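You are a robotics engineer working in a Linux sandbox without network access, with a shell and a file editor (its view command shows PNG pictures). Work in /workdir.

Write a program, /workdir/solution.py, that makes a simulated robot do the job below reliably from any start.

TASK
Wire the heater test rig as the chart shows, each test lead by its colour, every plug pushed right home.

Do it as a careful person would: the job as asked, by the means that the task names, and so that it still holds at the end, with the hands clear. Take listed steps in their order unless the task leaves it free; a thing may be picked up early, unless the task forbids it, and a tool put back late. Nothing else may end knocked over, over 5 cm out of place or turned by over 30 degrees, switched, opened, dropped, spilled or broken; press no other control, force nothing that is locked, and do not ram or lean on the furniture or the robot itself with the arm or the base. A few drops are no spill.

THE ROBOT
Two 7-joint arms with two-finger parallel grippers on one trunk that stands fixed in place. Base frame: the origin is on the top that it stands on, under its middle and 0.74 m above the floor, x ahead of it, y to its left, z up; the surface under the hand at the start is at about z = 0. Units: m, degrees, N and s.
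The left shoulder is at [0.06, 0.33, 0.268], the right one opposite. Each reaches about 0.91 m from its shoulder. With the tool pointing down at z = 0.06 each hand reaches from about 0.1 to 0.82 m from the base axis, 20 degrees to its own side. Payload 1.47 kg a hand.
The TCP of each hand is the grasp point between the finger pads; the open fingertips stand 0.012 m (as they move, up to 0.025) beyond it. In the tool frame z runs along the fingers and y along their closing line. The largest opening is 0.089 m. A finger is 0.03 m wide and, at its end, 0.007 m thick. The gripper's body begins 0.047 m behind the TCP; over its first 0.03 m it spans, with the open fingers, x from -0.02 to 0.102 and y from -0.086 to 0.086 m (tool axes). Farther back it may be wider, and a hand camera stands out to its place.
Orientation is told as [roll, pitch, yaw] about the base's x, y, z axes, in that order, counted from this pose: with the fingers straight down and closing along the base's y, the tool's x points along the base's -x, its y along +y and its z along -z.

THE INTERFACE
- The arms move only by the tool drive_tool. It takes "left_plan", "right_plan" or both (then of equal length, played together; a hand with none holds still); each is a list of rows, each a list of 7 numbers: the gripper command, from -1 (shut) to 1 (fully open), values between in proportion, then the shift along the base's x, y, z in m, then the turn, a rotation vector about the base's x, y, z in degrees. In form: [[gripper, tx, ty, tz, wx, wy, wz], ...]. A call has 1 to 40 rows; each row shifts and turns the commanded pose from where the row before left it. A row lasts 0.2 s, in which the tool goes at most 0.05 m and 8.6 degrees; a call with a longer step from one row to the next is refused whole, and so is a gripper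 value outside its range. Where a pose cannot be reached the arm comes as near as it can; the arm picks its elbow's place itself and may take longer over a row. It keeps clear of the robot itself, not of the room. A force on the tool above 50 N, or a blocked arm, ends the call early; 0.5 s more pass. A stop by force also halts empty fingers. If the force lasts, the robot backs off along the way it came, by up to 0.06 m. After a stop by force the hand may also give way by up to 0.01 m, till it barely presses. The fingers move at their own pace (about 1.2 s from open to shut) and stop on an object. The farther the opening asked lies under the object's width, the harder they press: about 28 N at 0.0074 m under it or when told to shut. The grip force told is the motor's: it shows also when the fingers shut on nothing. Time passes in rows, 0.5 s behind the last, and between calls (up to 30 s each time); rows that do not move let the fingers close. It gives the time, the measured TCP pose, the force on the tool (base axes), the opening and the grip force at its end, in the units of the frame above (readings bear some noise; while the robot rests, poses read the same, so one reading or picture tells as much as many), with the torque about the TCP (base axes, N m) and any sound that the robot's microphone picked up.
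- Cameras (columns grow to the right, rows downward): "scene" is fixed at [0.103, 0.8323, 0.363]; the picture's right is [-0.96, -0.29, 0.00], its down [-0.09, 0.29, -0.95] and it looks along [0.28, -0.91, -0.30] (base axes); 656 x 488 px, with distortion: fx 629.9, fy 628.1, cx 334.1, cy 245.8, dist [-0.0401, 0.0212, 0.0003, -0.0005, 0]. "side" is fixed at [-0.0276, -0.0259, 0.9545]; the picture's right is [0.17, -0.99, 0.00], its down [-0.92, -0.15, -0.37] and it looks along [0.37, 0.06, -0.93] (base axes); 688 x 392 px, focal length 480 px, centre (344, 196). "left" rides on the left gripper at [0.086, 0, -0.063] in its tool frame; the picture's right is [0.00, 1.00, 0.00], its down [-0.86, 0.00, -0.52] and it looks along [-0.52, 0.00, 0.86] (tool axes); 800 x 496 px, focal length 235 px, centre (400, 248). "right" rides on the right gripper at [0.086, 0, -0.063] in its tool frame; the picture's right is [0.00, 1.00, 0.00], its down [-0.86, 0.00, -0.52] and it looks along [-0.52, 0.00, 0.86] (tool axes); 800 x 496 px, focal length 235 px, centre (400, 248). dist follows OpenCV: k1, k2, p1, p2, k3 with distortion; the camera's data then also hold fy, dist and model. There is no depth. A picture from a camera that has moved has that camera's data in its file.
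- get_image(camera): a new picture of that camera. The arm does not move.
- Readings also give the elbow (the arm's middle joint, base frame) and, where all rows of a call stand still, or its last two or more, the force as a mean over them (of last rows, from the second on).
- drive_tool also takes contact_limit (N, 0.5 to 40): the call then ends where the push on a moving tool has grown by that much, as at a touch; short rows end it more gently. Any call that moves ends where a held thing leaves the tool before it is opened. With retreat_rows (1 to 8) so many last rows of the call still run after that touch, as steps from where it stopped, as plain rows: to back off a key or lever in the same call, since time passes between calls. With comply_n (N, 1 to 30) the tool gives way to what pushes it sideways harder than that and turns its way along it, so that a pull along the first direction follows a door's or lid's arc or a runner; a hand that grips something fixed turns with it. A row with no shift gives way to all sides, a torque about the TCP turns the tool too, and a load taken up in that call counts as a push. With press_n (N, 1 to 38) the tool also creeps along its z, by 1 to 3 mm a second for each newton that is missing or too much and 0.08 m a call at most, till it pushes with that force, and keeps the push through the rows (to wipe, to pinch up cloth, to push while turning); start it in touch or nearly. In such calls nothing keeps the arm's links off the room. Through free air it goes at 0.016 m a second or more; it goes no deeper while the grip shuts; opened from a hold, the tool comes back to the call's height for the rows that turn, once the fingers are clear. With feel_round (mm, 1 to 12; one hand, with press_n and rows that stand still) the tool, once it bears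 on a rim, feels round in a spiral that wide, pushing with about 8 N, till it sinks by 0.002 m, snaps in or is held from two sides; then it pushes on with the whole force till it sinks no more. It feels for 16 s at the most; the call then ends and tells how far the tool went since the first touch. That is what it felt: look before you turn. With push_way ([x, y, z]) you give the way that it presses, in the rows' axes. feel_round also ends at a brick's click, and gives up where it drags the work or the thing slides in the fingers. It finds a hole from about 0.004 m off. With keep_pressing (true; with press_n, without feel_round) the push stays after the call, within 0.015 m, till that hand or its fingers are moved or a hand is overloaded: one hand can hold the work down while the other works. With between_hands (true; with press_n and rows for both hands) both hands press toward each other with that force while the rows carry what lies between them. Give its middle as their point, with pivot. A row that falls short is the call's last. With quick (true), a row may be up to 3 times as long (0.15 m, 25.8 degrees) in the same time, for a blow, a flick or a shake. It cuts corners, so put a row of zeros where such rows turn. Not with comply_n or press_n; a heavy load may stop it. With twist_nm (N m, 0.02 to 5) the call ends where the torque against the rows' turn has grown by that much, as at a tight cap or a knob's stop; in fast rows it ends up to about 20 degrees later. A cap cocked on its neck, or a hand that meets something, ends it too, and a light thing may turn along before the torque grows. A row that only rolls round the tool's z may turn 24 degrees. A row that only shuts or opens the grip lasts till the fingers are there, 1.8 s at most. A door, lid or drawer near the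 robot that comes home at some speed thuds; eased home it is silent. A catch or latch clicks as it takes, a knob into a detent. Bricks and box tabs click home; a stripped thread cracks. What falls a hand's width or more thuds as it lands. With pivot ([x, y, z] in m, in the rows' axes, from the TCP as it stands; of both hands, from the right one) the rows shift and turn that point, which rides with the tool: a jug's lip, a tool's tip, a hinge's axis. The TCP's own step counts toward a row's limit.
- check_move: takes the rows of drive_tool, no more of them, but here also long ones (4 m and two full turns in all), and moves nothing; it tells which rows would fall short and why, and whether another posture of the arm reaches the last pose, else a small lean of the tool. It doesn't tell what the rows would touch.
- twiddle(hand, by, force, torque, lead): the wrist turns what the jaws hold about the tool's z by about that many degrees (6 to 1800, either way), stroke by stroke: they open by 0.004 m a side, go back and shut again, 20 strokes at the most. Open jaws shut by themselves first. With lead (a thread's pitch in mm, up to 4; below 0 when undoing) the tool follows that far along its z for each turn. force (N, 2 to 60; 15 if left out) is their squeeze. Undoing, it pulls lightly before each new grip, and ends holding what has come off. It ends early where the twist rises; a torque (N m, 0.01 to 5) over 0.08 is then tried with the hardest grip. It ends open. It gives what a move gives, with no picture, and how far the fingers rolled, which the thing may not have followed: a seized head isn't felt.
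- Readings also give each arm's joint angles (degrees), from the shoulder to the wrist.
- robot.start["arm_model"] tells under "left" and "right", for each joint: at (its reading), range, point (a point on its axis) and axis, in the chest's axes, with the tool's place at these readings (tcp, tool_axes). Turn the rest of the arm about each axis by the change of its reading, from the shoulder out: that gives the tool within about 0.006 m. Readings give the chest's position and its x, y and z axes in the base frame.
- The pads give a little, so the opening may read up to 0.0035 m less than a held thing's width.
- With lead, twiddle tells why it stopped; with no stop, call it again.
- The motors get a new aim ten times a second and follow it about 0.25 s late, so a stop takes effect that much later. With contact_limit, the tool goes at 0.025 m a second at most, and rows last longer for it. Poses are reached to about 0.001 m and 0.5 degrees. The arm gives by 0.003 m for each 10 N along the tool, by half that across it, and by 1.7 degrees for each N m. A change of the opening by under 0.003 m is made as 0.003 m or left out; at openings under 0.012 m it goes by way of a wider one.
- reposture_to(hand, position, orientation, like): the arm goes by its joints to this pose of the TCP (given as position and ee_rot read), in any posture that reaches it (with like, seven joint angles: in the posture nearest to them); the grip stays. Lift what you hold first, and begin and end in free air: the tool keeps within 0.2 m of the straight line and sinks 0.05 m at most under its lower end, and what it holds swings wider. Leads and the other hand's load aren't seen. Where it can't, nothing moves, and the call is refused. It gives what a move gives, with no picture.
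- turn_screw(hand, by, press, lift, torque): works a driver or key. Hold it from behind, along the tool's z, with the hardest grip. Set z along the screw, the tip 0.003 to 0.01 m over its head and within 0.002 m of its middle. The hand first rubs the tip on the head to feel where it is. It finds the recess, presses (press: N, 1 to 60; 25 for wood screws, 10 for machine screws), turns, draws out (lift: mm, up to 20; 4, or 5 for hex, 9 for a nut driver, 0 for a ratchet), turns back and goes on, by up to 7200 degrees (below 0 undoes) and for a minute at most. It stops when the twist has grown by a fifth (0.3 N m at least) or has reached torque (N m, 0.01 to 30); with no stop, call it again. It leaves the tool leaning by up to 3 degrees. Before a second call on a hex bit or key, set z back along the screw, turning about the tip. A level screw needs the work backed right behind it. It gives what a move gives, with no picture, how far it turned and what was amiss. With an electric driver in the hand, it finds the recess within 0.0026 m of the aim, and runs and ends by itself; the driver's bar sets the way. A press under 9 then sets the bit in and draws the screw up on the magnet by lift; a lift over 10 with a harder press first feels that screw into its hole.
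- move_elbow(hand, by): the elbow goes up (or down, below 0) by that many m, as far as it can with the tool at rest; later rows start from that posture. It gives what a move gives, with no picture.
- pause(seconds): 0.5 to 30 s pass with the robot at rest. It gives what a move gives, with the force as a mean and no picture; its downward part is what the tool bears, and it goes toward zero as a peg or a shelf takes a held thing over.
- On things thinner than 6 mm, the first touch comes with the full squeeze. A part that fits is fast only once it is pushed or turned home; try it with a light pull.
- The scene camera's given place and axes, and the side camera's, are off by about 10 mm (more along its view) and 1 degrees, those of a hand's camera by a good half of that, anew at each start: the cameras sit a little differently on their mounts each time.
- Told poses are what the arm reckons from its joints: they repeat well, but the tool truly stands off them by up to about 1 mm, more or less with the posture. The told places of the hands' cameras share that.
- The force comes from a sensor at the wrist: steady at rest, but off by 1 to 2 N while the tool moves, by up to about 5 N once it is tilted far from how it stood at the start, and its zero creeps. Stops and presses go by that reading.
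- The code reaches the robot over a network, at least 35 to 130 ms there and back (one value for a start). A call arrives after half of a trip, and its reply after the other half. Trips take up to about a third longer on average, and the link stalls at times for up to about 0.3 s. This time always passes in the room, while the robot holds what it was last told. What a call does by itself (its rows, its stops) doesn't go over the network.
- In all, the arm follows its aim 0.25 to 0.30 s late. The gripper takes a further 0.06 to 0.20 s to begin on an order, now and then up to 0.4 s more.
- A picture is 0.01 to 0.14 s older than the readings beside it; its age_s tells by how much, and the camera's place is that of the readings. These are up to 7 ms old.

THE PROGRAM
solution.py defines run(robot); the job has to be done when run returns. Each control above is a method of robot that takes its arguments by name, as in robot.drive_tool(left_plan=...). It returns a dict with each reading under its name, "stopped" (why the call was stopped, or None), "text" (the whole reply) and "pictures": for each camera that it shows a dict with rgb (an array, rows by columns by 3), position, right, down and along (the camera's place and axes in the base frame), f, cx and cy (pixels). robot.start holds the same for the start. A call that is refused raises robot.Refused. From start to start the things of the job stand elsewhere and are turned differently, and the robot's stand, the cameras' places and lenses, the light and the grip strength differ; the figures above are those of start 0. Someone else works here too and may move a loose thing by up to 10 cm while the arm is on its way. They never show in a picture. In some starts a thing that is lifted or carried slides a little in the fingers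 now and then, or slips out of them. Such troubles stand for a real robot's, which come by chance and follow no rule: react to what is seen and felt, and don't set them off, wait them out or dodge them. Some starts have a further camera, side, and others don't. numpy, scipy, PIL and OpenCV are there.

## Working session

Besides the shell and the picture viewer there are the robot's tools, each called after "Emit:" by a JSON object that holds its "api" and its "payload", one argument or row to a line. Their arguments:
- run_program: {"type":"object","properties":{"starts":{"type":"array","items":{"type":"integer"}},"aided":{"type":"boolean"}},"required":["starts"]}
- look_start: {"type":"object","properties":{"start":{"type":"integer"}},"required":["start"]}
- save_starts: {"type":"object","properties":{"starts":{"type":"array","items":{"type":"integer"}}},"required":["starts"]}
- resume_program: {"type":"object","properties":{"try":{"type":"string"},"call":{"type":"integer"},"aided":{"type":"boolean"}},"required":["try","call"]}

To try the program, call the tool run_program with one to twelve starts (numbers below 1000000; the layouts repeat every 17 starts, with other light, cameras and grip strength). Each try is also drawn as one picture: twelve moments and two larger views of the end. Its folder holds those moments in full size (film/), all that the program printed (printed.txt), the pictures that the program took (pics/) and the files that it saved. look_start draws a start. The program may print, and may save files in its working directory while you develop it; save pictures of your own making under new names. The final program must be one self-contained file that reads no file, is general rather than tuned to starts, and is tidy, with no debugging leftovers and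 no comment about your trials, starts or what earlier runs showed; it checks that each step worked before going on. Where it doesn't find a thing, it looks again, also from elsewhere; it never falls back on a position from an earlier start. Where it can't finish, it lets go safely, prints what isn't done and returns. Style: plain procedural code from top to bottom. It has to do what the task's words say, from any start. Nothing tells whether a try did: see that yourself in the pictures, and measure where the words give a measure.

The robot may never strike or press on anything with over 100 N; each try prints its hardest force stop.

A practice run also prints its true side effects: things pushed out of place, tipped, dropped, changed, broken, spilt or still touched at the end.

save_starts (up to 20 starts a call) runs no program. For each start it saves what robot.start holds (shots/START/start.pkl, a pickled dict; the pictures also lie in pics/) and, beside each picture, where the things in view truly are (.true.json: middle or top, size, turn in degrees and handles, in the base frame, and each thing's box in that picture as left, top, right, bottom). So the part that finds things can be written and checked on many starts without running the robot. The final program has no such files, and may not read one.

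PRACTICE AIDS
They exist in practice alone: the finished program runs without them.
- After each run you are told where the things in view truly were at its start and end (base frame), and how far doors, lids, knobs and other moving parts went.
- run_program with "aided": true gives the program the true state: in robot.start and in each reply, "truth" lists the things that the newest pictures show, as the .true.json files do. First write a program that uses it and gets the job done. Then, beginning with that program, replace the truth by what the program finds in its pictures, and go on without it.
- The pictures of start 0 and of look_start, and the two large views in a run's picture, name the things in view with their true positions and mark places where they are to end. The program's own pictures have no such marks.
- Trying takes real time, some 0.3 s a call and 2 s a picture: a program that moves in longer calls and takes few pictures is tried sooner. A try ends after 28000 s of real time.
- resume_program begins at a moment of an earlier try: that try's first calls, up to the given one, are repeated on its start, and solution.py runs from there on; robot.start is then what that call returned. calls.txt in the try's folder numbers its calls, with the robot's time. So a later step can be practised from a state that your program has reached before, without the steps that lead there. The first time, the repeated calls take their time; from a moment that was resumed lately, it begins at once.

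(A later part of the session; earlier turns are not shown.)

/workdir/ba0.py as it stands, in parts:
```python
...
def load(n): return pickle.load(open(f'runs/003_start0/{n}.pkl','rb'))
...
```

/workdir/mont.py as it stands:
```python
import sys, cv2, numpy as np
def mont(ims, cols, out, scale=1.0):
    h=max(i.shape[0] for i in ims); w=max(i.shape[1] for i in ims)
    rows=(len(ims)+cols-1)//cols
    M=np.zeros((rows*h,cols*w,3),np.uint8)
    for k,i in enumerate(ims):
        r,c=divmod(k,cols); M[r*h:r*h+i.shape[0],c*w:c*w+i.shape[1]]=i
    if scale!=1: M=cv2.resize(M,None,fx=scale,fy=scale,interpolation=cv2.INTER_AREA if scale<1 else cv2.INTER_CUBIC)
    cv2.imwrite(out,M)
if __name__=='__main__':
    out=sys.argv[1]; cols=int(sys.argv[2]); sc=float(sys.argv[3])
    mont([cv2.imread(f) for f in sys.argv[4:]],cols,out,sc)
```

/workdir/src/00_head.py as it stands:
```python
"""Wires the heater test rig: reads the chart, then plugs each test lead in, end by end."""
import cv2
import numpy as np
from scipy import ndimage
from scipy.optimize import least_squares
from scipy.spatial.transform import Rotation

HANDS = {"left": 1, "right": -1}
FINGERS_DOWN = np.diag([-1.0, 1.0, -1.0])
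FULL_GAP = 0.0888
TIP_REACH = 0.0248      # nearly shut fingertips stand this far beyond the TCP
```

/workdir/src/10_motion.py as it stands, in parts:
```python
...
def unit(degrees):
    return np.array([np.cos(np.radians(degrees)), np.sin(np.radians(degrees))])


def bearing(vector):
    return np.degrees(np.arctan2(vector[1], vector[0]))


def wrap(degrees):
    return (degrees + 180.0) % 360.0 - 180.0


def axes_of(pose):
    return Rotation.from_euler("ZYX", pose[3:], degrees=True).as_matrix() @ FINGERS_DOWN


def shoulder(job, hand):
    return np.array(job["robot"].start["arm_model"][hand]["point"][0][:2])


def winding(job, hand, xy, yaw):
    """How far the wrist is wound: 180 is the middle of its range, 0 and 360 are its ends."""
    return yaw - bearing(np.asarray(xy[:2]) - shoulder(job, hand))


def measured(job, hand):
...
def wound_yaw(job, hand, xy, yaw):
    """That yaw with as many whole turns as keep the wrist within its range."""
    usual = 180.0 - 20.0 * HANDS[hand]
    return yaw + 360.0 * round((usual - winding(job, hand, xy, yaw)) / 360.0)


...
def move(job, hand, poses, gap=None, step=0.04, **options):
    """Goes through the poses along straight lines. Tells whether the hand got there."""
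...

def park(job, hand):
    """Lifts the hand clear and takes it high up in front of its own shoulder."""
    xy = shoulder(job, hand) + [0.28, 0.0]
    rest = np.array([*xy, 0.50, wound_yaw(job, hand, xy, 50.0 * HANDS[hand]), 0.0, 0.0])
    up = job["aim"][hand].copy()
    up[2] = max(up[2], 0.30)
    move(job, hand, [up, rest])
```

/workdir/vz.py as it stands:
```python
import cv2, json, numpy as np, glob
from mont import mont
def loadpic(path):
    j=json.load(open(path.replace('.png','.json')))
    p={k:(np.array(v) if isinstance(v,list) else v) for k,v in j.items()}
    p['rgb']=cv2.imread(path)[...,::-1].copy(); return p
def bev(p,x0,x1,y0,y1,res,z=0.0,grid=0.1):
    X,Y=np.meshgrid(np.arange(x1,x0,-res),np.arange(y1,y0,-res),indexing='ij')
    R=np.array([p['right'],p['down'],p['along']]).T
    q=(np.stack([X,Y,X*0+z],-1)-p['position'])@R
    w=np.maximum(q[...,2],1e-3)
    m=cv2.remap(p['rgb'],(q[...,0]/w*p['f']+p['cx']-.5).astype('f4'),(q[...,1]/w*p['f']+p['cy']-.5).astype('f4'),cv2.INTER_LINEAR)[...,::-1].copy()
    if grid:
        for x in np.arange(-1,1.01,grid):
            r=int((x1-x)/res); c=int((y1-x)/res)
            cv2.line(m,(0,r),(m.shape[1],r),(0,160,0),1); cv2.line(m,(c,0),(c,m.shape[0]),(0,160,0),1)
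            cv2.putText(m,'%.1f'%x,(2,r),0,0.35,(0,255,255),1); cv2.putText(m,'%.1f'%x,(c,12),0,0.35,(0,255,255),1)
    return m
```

View /workdir/v/a.png

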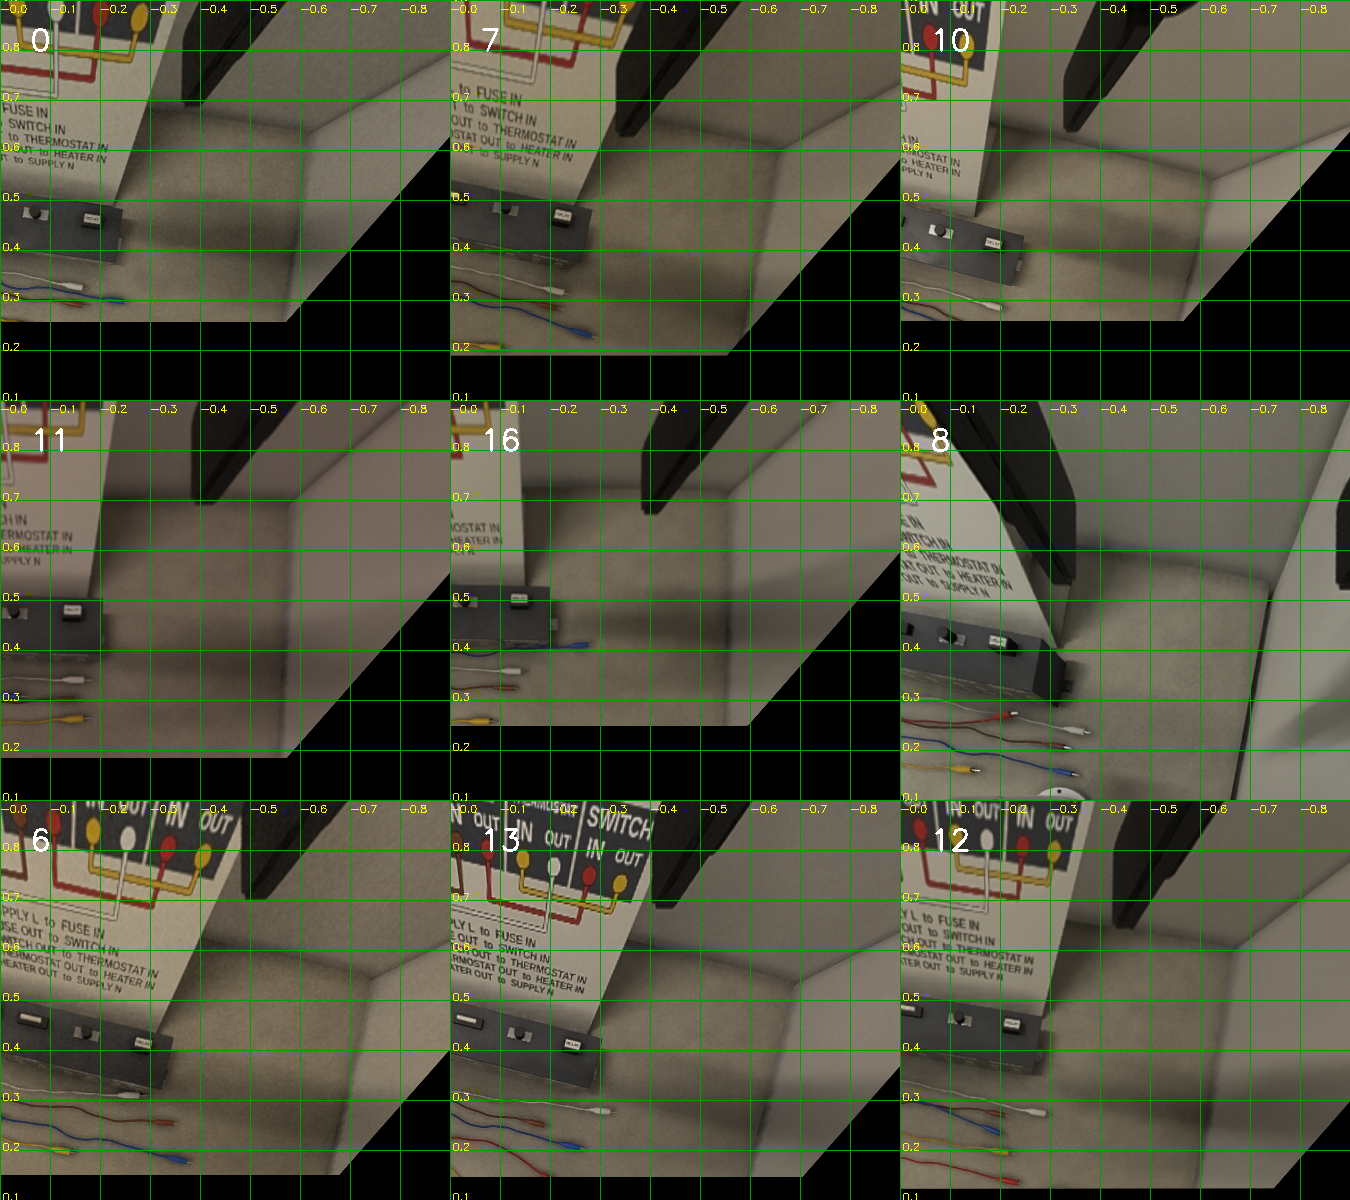

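```bash
cd /workdir; ls runs/005_start1/pics | grep png | tr '\n' ' '; python3 - <<'E'
from vz import *
ims=[]
for s in [3,8,15]:
    fs=sorted(glob.glob(f'runs/005_start{s}/pics/0*_left.png'))[1:]
    ims+=[cv2.imread(f)[::-1,::-1] for f in fs]
mont(ims,3,'v/a.png',0.8)
E
```

```text
000_left.png 000_right.png 000_scene.png 000_side.png 005_left.png 007_left.png 010_left.png 014_right.png 016_right.png 018_right.png 
```

View /workdir/v/a.png

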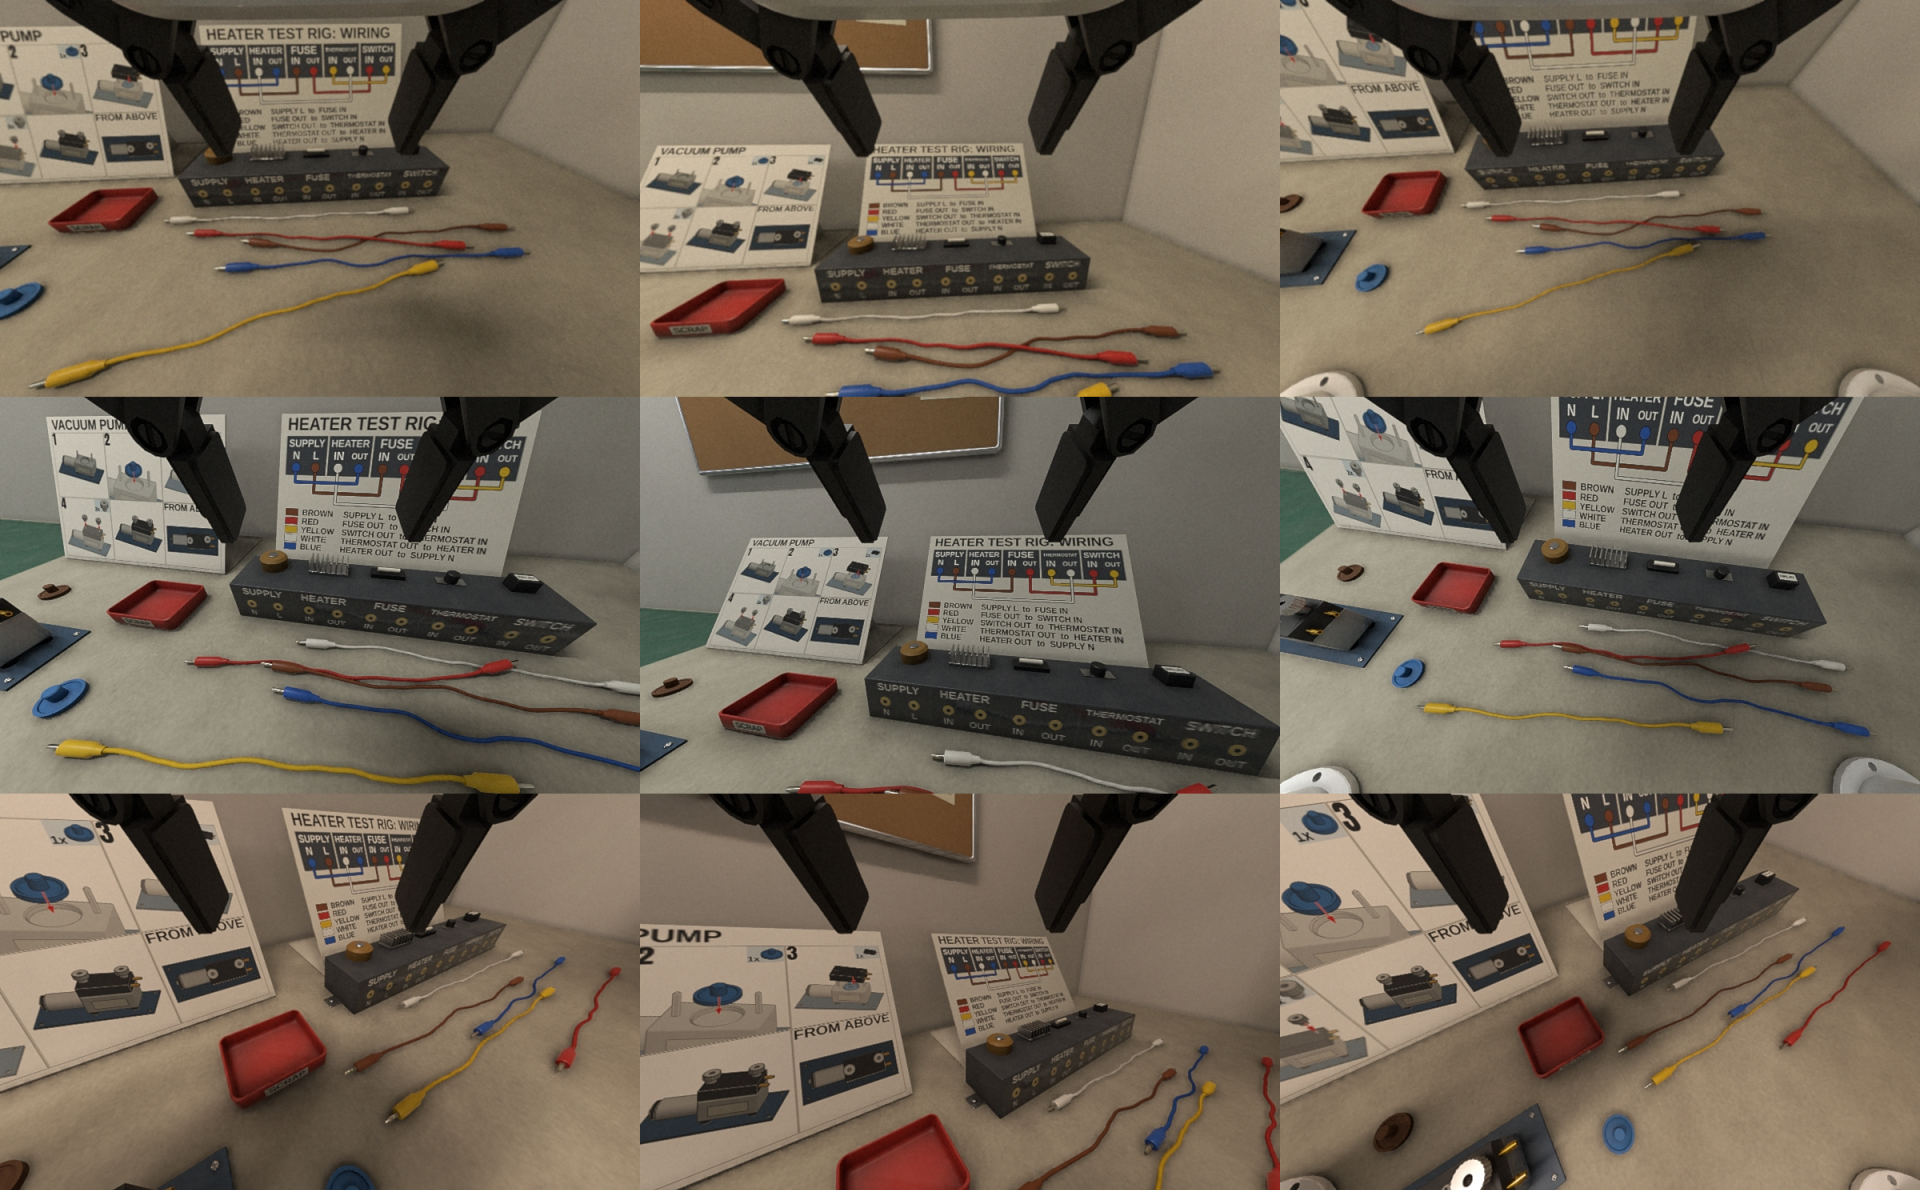

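```bash
cd /workdir; cat >> src/00_head.py <<'E'

# The rig. Its frame: origin on the bench under the middle of the socket row, x into the rig, y to the left.
SOCKET_Y = np.array([0.09 * (2 - k // 2) + 0.021 * (1 - 2 * (k % 2)) for k in range(10)])
SOCKET_Z = 0.033
RING_RADIUS, HOLE_RADIUS = 0.007, 0.0023
RIG_HALF_LENGTH = 0.228
E
cat > src/20_see.py <<'E'


# ---------------------------------------------------------------- pictures and geometry

def placed(picture, mount):
    """The picture with its camera's place corrected by the mount's error (shift and turn, in camera axes)."""
    axes = np.column_stack([picture["right"], picture["down"], picture["along"]])
    return {"rgb": picture["rgb"], "f": picture["f"], "centre": np.array([picture["cx"], picture["cy"]]) - 0.5,
            "eye": np.asarray(picture["position"]) + axes @ mount[:3],
            "axes": axes @ Rotation.from_rotvec(mount[3:]).as_matrix()}


def project(view, points):
    local = (points - view["eye"]) @ view["axes"]
    return local[..., :2] / np.maximum(local[..., 2:], 1e-4) * view["f"] + view["centre"]


def rays(view, pixels):
    flat = (np.asarray(pixels, float) - view["centre"]) / view["f"]
    return np.concatenate([flat, np.ones_like(flat[..., :1])], -1) @ view["axes"].T


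def onto_level(view, pixels, height):
    ways = rays(view, pixels)
    return view["eye"] + ways * (height - view["eye"][2]) / np.minimum(ways[..., 2:], -1e-4)


def sample(image, pixels, outside=0.0):
    grid = np.asarray(pixels, np.float32)
    flat = grid if grid.ndim == 3 else grid.reshape(-1, 1, 2)
    values = cv2.remap(image, flat[..., 0], flat[..., 1], cv2.INTER_LINEAR, borderValue=(outside,) * 3)
    return values.reshape(grid.shape[:-1] + image.shape[2:])


def from_frame(frame, ahead, left, height=0.0):
    """Base coordinates of points given in a level frame [x, y, yaw]."""
    ahead, left, height = np.broadcast_arrays(ahead, left, height)
    c, s = unit(frame[2])
    return np.stack([frame[0] + c * ahead - s * left, frame[1] + s * ahead + c * left, height], -1)


def into_frame(frame, points):
    offset = np.asarray(points)[..., :2] - np.asarray(frame[:2])
    return offset @ unit(frame[2]), offset @ unit(frame[2] + 90.0)


def disc(radius):
    return cv2.getStructuringElement(cv2.MORPH_ELLIPSE, (2 * radius + 1, 2 * radius + 1))


def blobs(mask, smallest, largest):
    """Middles and areas of the roundish patches of a mask."""
    _, _, stats, middles = cv2.connectedComponentsWithStats(mask.astype(np.uint8))
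    width, height, area = stats[1:, 2], stats[1:, 3], stats[1:, 4]
    keep = (area >= smallest) & (area <= largest) & (width < 2.5 * height) & (height < 2.5 * width)
    keep &= area > 0.45 * width * height
    return middles[1:][keep], area[keep]


# ---------------------------------------------------------------- the rig and its chart

def brassiness(rgb):
    """How much yellower than the picture as a whole each pixel is."""
    image = cv2.GaussianBlur(rgb.astype(np.float32), (0, 0), 0.7)
    warm, cold = (image[..., 0] + image[..., 1]) / 2.0, image[..., 2]
    return warm - cold * np.median((warm + 1.0) / (cold + 1.0))


def best_row(points, spacings, slack):
    """Finds the sockets' pattern (five pairs in a row) among points of a plane.

    Gives the count of matches, the row's middle, and the step that stands for 1 m along the sockets' y."""
    best = (0.0, None, None)
    first, second = np.triu_indices(10, 4)
    span = SOCKET_Y[first] - SOCKET_Y[second]
    for a in points:
        for b in points[points[:, 1] < a[1]]:
            steps = (a - b) / span[:, None]
            scale = np.linalg.norm(steps, axis=1)
            fits = (scale > spacings[0]) & (scale < spacings[1])
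            if not fits.any():
                continue
            middles = a - steps[fits] * SOCKET_Y[first[fits], None]
            row = middles[:, None] + steps[fits][:, None] * SOCKET_Y[None, :, None]
            miss = np.linalg.norm(row[:, :, None] - points, axis=-1).min(-1) / scale[fits, None]
            score = np.clip(1.2 - 0.4 * miss / slack, 0.0, 1.0) * (miss < slack)
            k = score.sum(1).argmax()
            if score[k].sum() > best[0]:
                best = (score[k].sum(), middles[k], steps[fits][k])
    return best


def find_rig(view):
    """The rig's frame, roughly, from the row of brass rings on its dark face; None if it isn't seen."""
    brass = brassiness(view["rgb"])
    grey = cv2.GaussianBlur(view["rgb"].astype(np.float32).mean(2), (0, 0), 1.0)
    ground = cv2.morphologyEx(grey, cv2.MORPH_OPEN, disc(9))
    rise = cv2.morphologyEx(brass, cv2.MORPH_TOPHAT, disc(12)) / (ground + 10.0)
    best = (8.0, None, None)
    for level in (0.2, 0.3, 0.45):
        mask = ndimage.binary_fill_holes((rise > level) & (ground < 0.7 * np.median(grey)))
        spots = onto_level(view, blobs(mask, 12, 700)[0], SOCKET_Z)[:, :2]
        spots = spots[np.linalg.norm(spots, axis=1) < 1.0]
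        if 8 <= len(spots) <= 60:
            best = max(best, best_row(spots, (0.9, 1.1), 0.008), key=lambda row: row[0])
    return None if best[1] is None else np.array([*best[1], bearing(best[2]) - 90.0])


def find_rings(view, rig, reach=0.012):
    """Pixels of the empty sockets' middles, by socket number, looked for near where the rig's frame puts them."""
    cell = 0.0004
    brass = brassiness(view["rgb"])
    ticks = np.arange(-24, 25) * cell
    radius = np.hypot(*np.meshgrid(ticks, ticks))
    pattern = cv2.GaussianBlur(((radius < RING_RADIUS) & (radius > HOLE_RADIUS)).astype(np.float32), (0, 0), 1.5)
    count = int(reach / cell)
    ticks = np.arange(-24 - count, 25 + count) * cell
    found = {}
    for k, y in enumerate(SOCKET_Y):
        pixels = project(view, from_frame(rig, 0.0, y + ticks[None, :], SOCKET_Z + ticks[:, None]))
        match = cv2.matchTemplate(sample(brass, pixels), pattern, cv2.TM_CCOEFF_NORMED)
        row, column = np.unravel_index(match.argmax(), match.shape)
        if match.max() < 0.8 or min(row, column) == 0 or max(row, column) == 2 * count:
            continue
        up, left = row + peak_shift(match[row - 1:row + 2, column]), column + peak_shift(match[row, column - 1:column + 2])
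        found[k] = project(view, from_frame(rig, 0.0, y + (left - count) * cell, SOCKET_Z + (up - count) * cell))
    return found


def peak_shift(three):
    return 0.5 * (three[0] - three[2]) / min(three[0] - 2.0 * three[1] + three[2], -1e-9)
E
cat > t_rig.py <<'E'
exec(open('src/00_head.py').read()+open('src/10_motion.py').read()+open('src/20_see.py').read())
from vz import *
import time,sys
np.set_printoptions(precision=3,suppress=True,linewidth=200)
for s in [1,2,3,4,5,6,7,8,9,10,11,15]:
    out=[]
    for f in sorted(glob.glob(f'runs/005_start{s}/pics/0*.png'))[4:]:
        v=placed(loadpic(f),np.zeros(6)); t=time.time(); r=find_rig(v)
        out.append('-' if r is None else f'{r[0]:.3f},{r[1]:.3f},{r[2]:.1f}:{len(find_rings(v,r))}')
    print(s,*out,'%.2f'%(time.time()-t))
E
python3 t_rig.py
```

```text
1 0.386,-0.170,-6.2:10 0.385,-0.171,-6.7:10 0.388,-0.169,-6.6:2 0.386,-0.161,-7.2:10 0.384,-0.162,-7.0:10 0.387,-0.162,-7.2:1 0.09
2 0.409,0.012,6.9:8 0.405,0.012,6.9:10 0.410,0.011,7.6:0 0.402,0.011,6.5:10 0.399,0.012,6.8:10 0.403,0.009,7.1:0 0.09
3 0.409,0.003,4.1:9 0.409,0.003,3.7:10 0.410,0.005,4.2:0 0.414,0.004,3.8:10 0.403,0.002,3.8:10 0.415,0.004,3.7:0 0.08
4 0.355,-0.108,-7.5:10 0.360,-0.110,-7.4:10 0.354,-0.107,-7.6:3 0.353,-0.118,-7.7:10 0.357,-0.119,-8.3:10 0.352,-0.121,-7.4:0 0.09
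5 0.403,-0.003,14.4:8 0.404,-0.004,14.5:9 0.402,-0.003,14.3:1 0.398,-0.007,13.3:10 0.406,-0.005,13.5:10 0.397,-0.005,13.1:8 0.09
6 0.358,-0.060,-13.9:10 0.362,-0.060,-14.2:10 0.361,-0.062,-13.9:0 0.368,-0.072,-13.0:9 0.360,-0.072,-13.2:10 0.370,-0.072,-13.3:1 0.12
7 0.411,-0.007,-12.5:7 0.415,-0.006,-12.1:10 0.411,-0.006,-12.4:0 - - - 0.06
8 0.328,-0.096,-9.5:10 0.326,-0.097,-9.3:10 0.327,-0.095,-9.6:6 0.320,-0.097,-10.9:10 0.317,-0.095,-10.6:10 0.320,-0.097,-10.9:1 0.07
9 0.395,-0.109,2.5:9 0.390,-0.109,2.3:10 0.395,-0.107,2.1:1 0.384,-0.104,-0.2:10 0.390,-0.102,-0.1:10 0.385,-0.105,0.5:0 0.08
10 0.380,0.021,-13.5:10 0.379,0.020,-13.3:10 0.383,0.022,-13.8:3 - - - 0.06
11 0.382,0.044,-1.7:10 0.377,0.042,-2.2:10 0.383,0.044,-1.7:6 - - - 0.06
15 - - - - - - 0.07
```

```bash
cd /workdir; python3 - <<'E'
s=open('src/10_motion.py').read()
s=s[:s.index('def park(')]
s+='''def arm_at(model, angles):
    """The tool's place and axes and the elbow's place, in the chest's axes, at these joint angles."""
    turns = Rotation.from_rotvec(np.array(model["axis"]) * np.radians(angles - np.array(model["at"]))[:, None])
    spin, shift, elbow = np.eye(3), np.zeros(3), None
    for joint, (turn, point) in enumerate(zip(turns.as_matrix(), np.array(model["point"]))):
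        if joint == 3:
            elbow = spin @ point + shift
        shift = shift + spin @ (point - turn @ point)
        spin = spin @ turn
    return spin @ model["tcp"] + shift, spin @ np.array(model["tool_axes"]).T, elbow


def posture(job, hand, pose):
    """Joint angles for a pose with the elbow up and tucked in, away from whatever stands beside the robot."""
    model = job["robot"].start["arm_model"][hand]
    goal, axes = pose[:3] - np.array(job["reply"]["chest position"]), axes_of(pose)
    low, high = np.array(model["range"]).T + [[7.0], [-7.0]]

    def misses(angles):
        tcp, tool, elbow = arm_at(model, angles)
        outward = HANDS[hand] * (elbow[1] - model["point"][0][1])
        return np.r_[tcp - goal, 0.3 * Rotation.from_matrix(tool @ axes.T).as_rotvec(),
                     0.03 * max(0.0, outward + 0.05), 1e-5 * angles[[2, 4]]]

    swing = model["axis"][0][2] * bearing(pose[:2] - shoulder(job, hand))
    wrist = np.sign(model["axis"][6][2]) * (winding(job, hand, pose, pose[3]) - 180.0)
    guess = np.clip([swing, 0.0, 0.0, 115.0, 0.0, 70.0, wrist], low + 1.0, high - 1.0)
    return least_squares(misses, guess, bounds=(low, high), max_nfev=40).x


def travel(job, hand, pose):
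    """Takes the empty hand through free air to a pose, in a good posture. Tells whether it got there."""
    pose = np.array(pose, float)
    up = job["aim"][hand].copy()
    if up[2] < TRAVEL_Z - 0.005:
        up[2] = TRAVEL_Z
        move(job, hand, [up])
    over = pose.copy()
    over[2] = max(pose[2], TRAVEL_Z)
    try:
        job["reply"] = job["robot"].reposture_to(hand=hand, position=over[:3].tolist(), like=posture(job, hand, over).tolist(),
                                                 orientation=[float(wrap(a)) for a in over[:2:-1]])
        trace(job, hand, [], "reposture")
    except job["robot"].Refused as refusal:
        note("refused", refusal)
        return False
    job["aim"][hand] = measured(job, hand)
    if np.abs(job["aim"][hand] - over)[3] > 30.0:
        return False
    return move(job, hand, [pose])


def park(job, hand):
    """Takes the hand high up in front of its own shoulder, out of the other's way."""
    for ahead, height in ((0.30, 0.56), (0.34, 0.48), (0.38, 0.40)):
        xy = shoulder(job, hand) + [ahead, 0.0]
        if travel(job, hand, [*xy, height, wound_yaw(job, hand, xy, 45.0 * HANDS[hand]), 0.0, 0.0]):
            return


def take_turn(job, hand):
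    """Clears the bench of the other arm, so that this one can work."""
    for other in HANDS:
        if other != hand and other in job["out"]:
            park(job, other)
    job["out"] = {hand}
'''
open('src/10_motion.py','w').write(s)
s=open('src/00_head.py').read()
s=s.replace("beyond the TCP\n","beyond the TCP\nTRAVEL_Z = 0.17\n")
s+='''
# The leads' colours: log of red to green, log of blue to green, against a neutral ground.
COLOURS = {"white": (0.0, 0.05), "brown": (0.55, -0.2), "red": (1.2, 0.1), "yellow": (0.15, -1.2), "blue": (-0.9, 0.8)}
'''
open('src/00_head.py','w').write(s)
E
cat > src/dbg.py <<'E'


LOG = open("log.txt", "w")


def note(*words):
    print(*words, file=LOG, flush=True)


def trace(job, hand, rows, options):
    r = job["reply"]
    note("  ", r["time_s"], hand[0], len(rows), r[hand + "_position"], r[hand + "_ee_rot"], "F", r[hand + "_wrist_force"], "gap", r[hand + "_finger_gap"],
          "el", np.round(r[hand + "_elbow"], 2).tolist(), "q", np.round(r[hand + "_joint angles"]).astype(int).tolist(), options or "", r.get("heard", ""), (r["stopped"] or "")[:110])


SHOTS = []


def keep(job, hand, picture, tag):
    import pickle
    name = "p%03d_%s.pkl" % (len(SHOTS), tag)
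    SHOTS.append(name)
    small = dict(picture, rgb=cv2.imencode(".png", picture["rgb"])[1])
    pickle.dump({"pic": small, "hand": hand, "mount": job["mount"].get(hand), "rig": job["rig"].get(hand), "pose": measured(job, hand),
                 "gap": job["reply"][hand + "_finger_gap"], "truth": job.get("truth")}, open(name, "wb"))
    note("shot", name)
E
cat > src/25_chart.py <<'E'


def tint(rgb, ground):
    """Log of red to green, log of blue to green and log of brightness, each against the ground's."""
    ratio = np.log((rgb + 6.0) / (ground + 6.0))
    return np.stack([ratio[..., 0] - ratio[..., 1], ratio[..., 2] - ratio[..., 1], ratio.max(-1)], -1)


def read_chart(view):
    """The colour that the chart gives each socket, from its row of dots; None if they don't make five pairs."""
    image = cv2.GaussianBlur(view["rgb"].astype(np.float32), (0, 0), 0.7)
    value = image.max(2)
    ground = cv2.morphologyEx(value, cv2.MORPH_OPEN, disc(9))
    rise = np.log((cv2.morphologyEx(value, cv2.MORPH_OPEN, disc(3)) + 5.0) / (ground + 5.0))
    best = (9.0, None, None)
    for level in (0.3, 0.45, 0.6):
        spots = blobs(rise > level, 25, 400)[0]
        spots = spots[onto_level(view, spots, 0.12)[:, :2] @ view["axes"][:2, 2] > 0.5][:, ::-1]
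        if 10 <= len(spots) <= 80:
            best = max(best, best_row(spots, (250.0, 1000.0), 0.008), key=lambda row: row[0])
    if best[1] is None:
        return None
    dots = (best[1] + SOCKET_Y[:, None] * best[2])[:, ::-1]
    shades = sample(cv2.blur(image, (3, 3)), dots)
    paper = shades[shades.min(1).argmax()]
    note("chart", best[0], np.round(tint(shades, paper), 2).tolist())
    names = list(COLOURS)
    apart = np.linalg.norm(tint(shades, paper)[:, None, :2] - np.array([COLOURS[name] for name in names]), axis=-1)
    wiring = [names[k] for k in apart.argmin(1)]
    return wiring if all(wiring.count(name) == 2 for name in names) else None
E
cat > src/40_survey.py <<'E'


# ---------------------------------------------------------------- getting to know the bench

def photograph(job, hand, tag):
    reply = job["robot"].get_image(camera=hand)
    job["truth"] = reply.get("truth")
    keep(job, hand, reply["pictures"][hand], tag)
    return reply["pictures"][hand]


def look(job, hand, tag):
    return placed(photograph(job, hand, tag), job["mount"].get(hand, np.zeros(6)))


def facing(job, hand, rig, back, left, height, turn=0.0, pitch=0.0):
    """A pose in front of the rig's face."""
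    place = from_frame(rig, -back, left, height)
    return np.array([*place, wound_yaw(job, hand, place, rig[2] + turn), pitch, 0.0])


def search_rig(job):
    """Looks about until the row of sockets is in sight."""
    for hand, y, yaw in (("left", -0.05, 0), ("right", -0.22, -20), ("left", 0.12, 20), ("left", -0.1, -35),
                         ("left", 0.05, 45), ("right", -0.05, -10)):
        take_turn(job, hand)
        xy = [0.26, y]
        if travel(job, hand, [*xy, 0.22, wound_yaw(job, hand, xy, yaw), -22.0, 0.0]):
            rig = find_rig(look(job, hand, "search"))
            if rig is not None:
                return hand, rig
    return None, None


def fit_mount(sightings, rig):
    """The camera's mount error and the rig's frame that best explain the rings seen from several poses."""
    def misses(guess):
        errors = [guess[:3] / 0.012, guess[3:6] / 0.02]
        for picture, rings in sightings:
            sockets = from_frame(guess[6:], 0.0, SOCKET_Y[list(rings)], SOCKET_Z)
            errors.append((project(placed(picture, guess[:6]), sockets) - list(rings.values())).ravel())
        return np.concatenate(errors)

    fit = least_squares(misses, np.r_[np.zeros(6), rig], x_scale=[0.001] * 8 + [0.1], loss="soft_l1")
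    return fit.x[:6], fit.x[6:], np.sqrt(np.mean(fit.fun ** 2))


def calibrate(job, hand, rig):
    """Views the sockets from several poses to learn how the hand's camera sits and where the rig stands."""
    side = HANDS[hand]
    sightings, mount, miss = [], np.zeros(6), np.inf
    stations = [(0.12, 0.0, 0.17, 0, -30), (0.09, 0.05, 0.13, 0, 0), (0.10, -0.06, 0.13, 45, -15), (0.08, 0.04, 0.12, 0, -35),
                (0.11, 0.10, 0.14, -30, -15), (0.14, 0.0, 0.20, 25, -20), (0.10, 0.12, 0.15, 10, -25)]
    for back, left, height, turn, pitch in stations:
        pose = facing(job, hand, rig, back, side * left, height, side * turn, pitch)
        if not within_reach(job, hand, pose) or not approach(job, hand, pose):
            continue
        picture = photograph(job, hand, "calib")
        view = placed(picture, mount)
        if not sightings:
            seen = find_rig(view)
            rig = rig if seen is None else seen
        rings = find_rings(view, rig, 0.018)
        if len(rings) >= 4:
            sightings.append((picture, rings))
            mount, rig, miss = fit_mount(sightings, rig)
            note("calib", hand, len(rings), np.round(mount, 4), np.round(rig, 4), round(miss, 2))
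        if len(sightings) >= 5 and miss < 1.0:
            break
    if len(sightings) < 3 or miss > 1.5:
        return False
    job["mount"][hand], job["rig"][hand] = mount, rig
    return True


def within_reach(job, hand, pose):
    radius = np.linalg.norm(pose[:2] - shoulder(job, hand))
    return 0.24 < radius < 0.70


def approach(job, hand, pose):
    """Goes straight to a pose that is near, else by way of a new posture."""
    change = np.abs(pose - job["aim"][hand])
    if np.linalg.norm(change[:3]) < 0.2 and change[3] < 60.0 and move(job, hand, [pose]):
        return True
    return travel(job, hand, pose)


def study_chart(job, hand):
    for back, left, height, pitch in ((0.05, 0.0, 0.28, -55), (0.10, 0.05, 0.25, -55), (0.02, -0.04, 0.30, -52)):
        if travel(job, hand, facing(job, hand, job["rig"][hand], back, left, height, 0.0, pitch)):
            wiring = read_chart(look(job, hand, "chart"))
            if wiring:
                return wiring
    return None
E
cat > build.sh <<'E'
#!/bin/bash
cd /workdir; cat src/00_head.py src/dbg.py $(ls src/[1-8]*.py) ${1:-src/90_run.py} > solution.py; python3 -m py_compile solution.py
E
chmod +x build.sh; cat > src/x_data.py <<'E'

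def run(robot):
    job = {"robot": robot, "reply": robot.start, "gap": {h: 0.026 for h in HANDS}, "out": set(HANDS), "mount": {}, "rig": {}}
    job["aim"] = {h: measured(job, h) for h in HANDS}
    hand, rig = search_rig(job)
    T = {}
    for hand in [hand, "left" if hand == "right" else "right"]:
        take_turn(job, hand)
        ok = calibrate(job, hand, rig)
        print(hand, ok, np.round(job["rig"].get(hand, 0), 4), end=" ")
        if not ok: continue
        rig = job["rig"][hand]
        print(study_chart(job, hand) == "blue brown white blue brown red yellow white red yellow".split())
        for left in (0.0, 0.12 * HANDS[hand]):
            if approach(job, hand, facing(job, hand, rig, 0.10, left, 0.24)):
                look(job, hand, "over")
                for t in job["truth"]:
                    if "plug" in t["name"]: T[tuple(t["centre"])] = t["name"]
        for c, name in T.items():
            o = [d for d in T if T[d] == name and d != c]
            if not o: continue
            hd = bearing(np.array(c) - o[0])
            if np.sign(hd) != HANDS[hand]: continue
            pose = np.array([*(np.array(c[:2]) - 0.005 * unit(hd)), 0.105, wound_yaw(job, hand, c, hd), 0, 0])
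            if within_reach(job, hand, pose) and approach(job, hand, pose):
                look(job, hand, "close_" + name.split()[0])
    park(job, hand)
E
./build.sh src/x_data.py; python3 - <<'E'
import pickle,types,os,time
os.chdir('/tmp'); exec(open('/workdir/solution.py').read())
np.set_printoptions(precision=3,suppress=True,linewidth=200)
st=pickle.load(open('/workdir/shots/10/start.pkl','rb'))
job={'robot':types.SimpleNamespace(start=st),'reply':st}
for hand,pose in [('right',[0.36,-0.33,0.56,315,0,0]),('right',[0.26,-0.1,0.17,347,-30,0]),('right',[0.22,-0.2,0.17,260,0,0]),('right',[0.33,-0.37,0.17,352,0,0]),('left',[0.33,-0.3,0.17,-8,0,0]),('left',[0.3,0.3,0.17,90,0,0]),('left',[0.3,-0.1,0.17,-70,0,0])]:
    t=time.time();q=posture(job,hand,np.array(pose,float)); m=st['arm_model'][hand]; a=arm_at(m,q)
    print(hand,q.round(),a[0]+[0,0,.268]-pose[:3],a[2],'%.2f'%(time.time()-t))
    if pose[2]>0.5: print([arm_at(m,np.array(m['at'])*(1-k)+k*q)[2][1].round(3) for k in np.linspace(0,1,8)])
E
```

```text
right [ -40.  -19.   25.   75.    9.  122. -146.] [0. 0. 0.] [ 0.037 -0.281  0.293] 0.02
[np.float64(-0.372), np.float64(-0.369), np.float64(-0.362), np.float64(-0.35), np.float64(-0.334), np.float64(-0.317), np.float64(-0.298), np.float64(-0.281)]
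right [   7.  -66.   64.  162.   36.   52. -133.] [0. 0. 0.] [-0.202 -0.314  0.14 ] 0.03
right [ -4. -70.  38. 166.  36.  81. -75.] [0. 0. 0.] [-0.199 -0.281  0.139] 0.02
right [  12.  -39.  -20.  159.  -15.   59. -168.] [0. 0. 0.] [-0.079 -0.379  0.259] 0.01
left [  67.   50.    0.   53.    0.   77. -121.] [0. 0. 0.] [0.162 0.093 0.148] 0.01
left [-11. -47.  17. 163.  14.  63. -95.] [0. 0. 0.] [-0.116  0.281  0.235] 0.02
left [  -8.   26.   76.  116.  -29.   61. -168.] [0. 0. 0.] [0.206 0.299 0.258] 0.01
```

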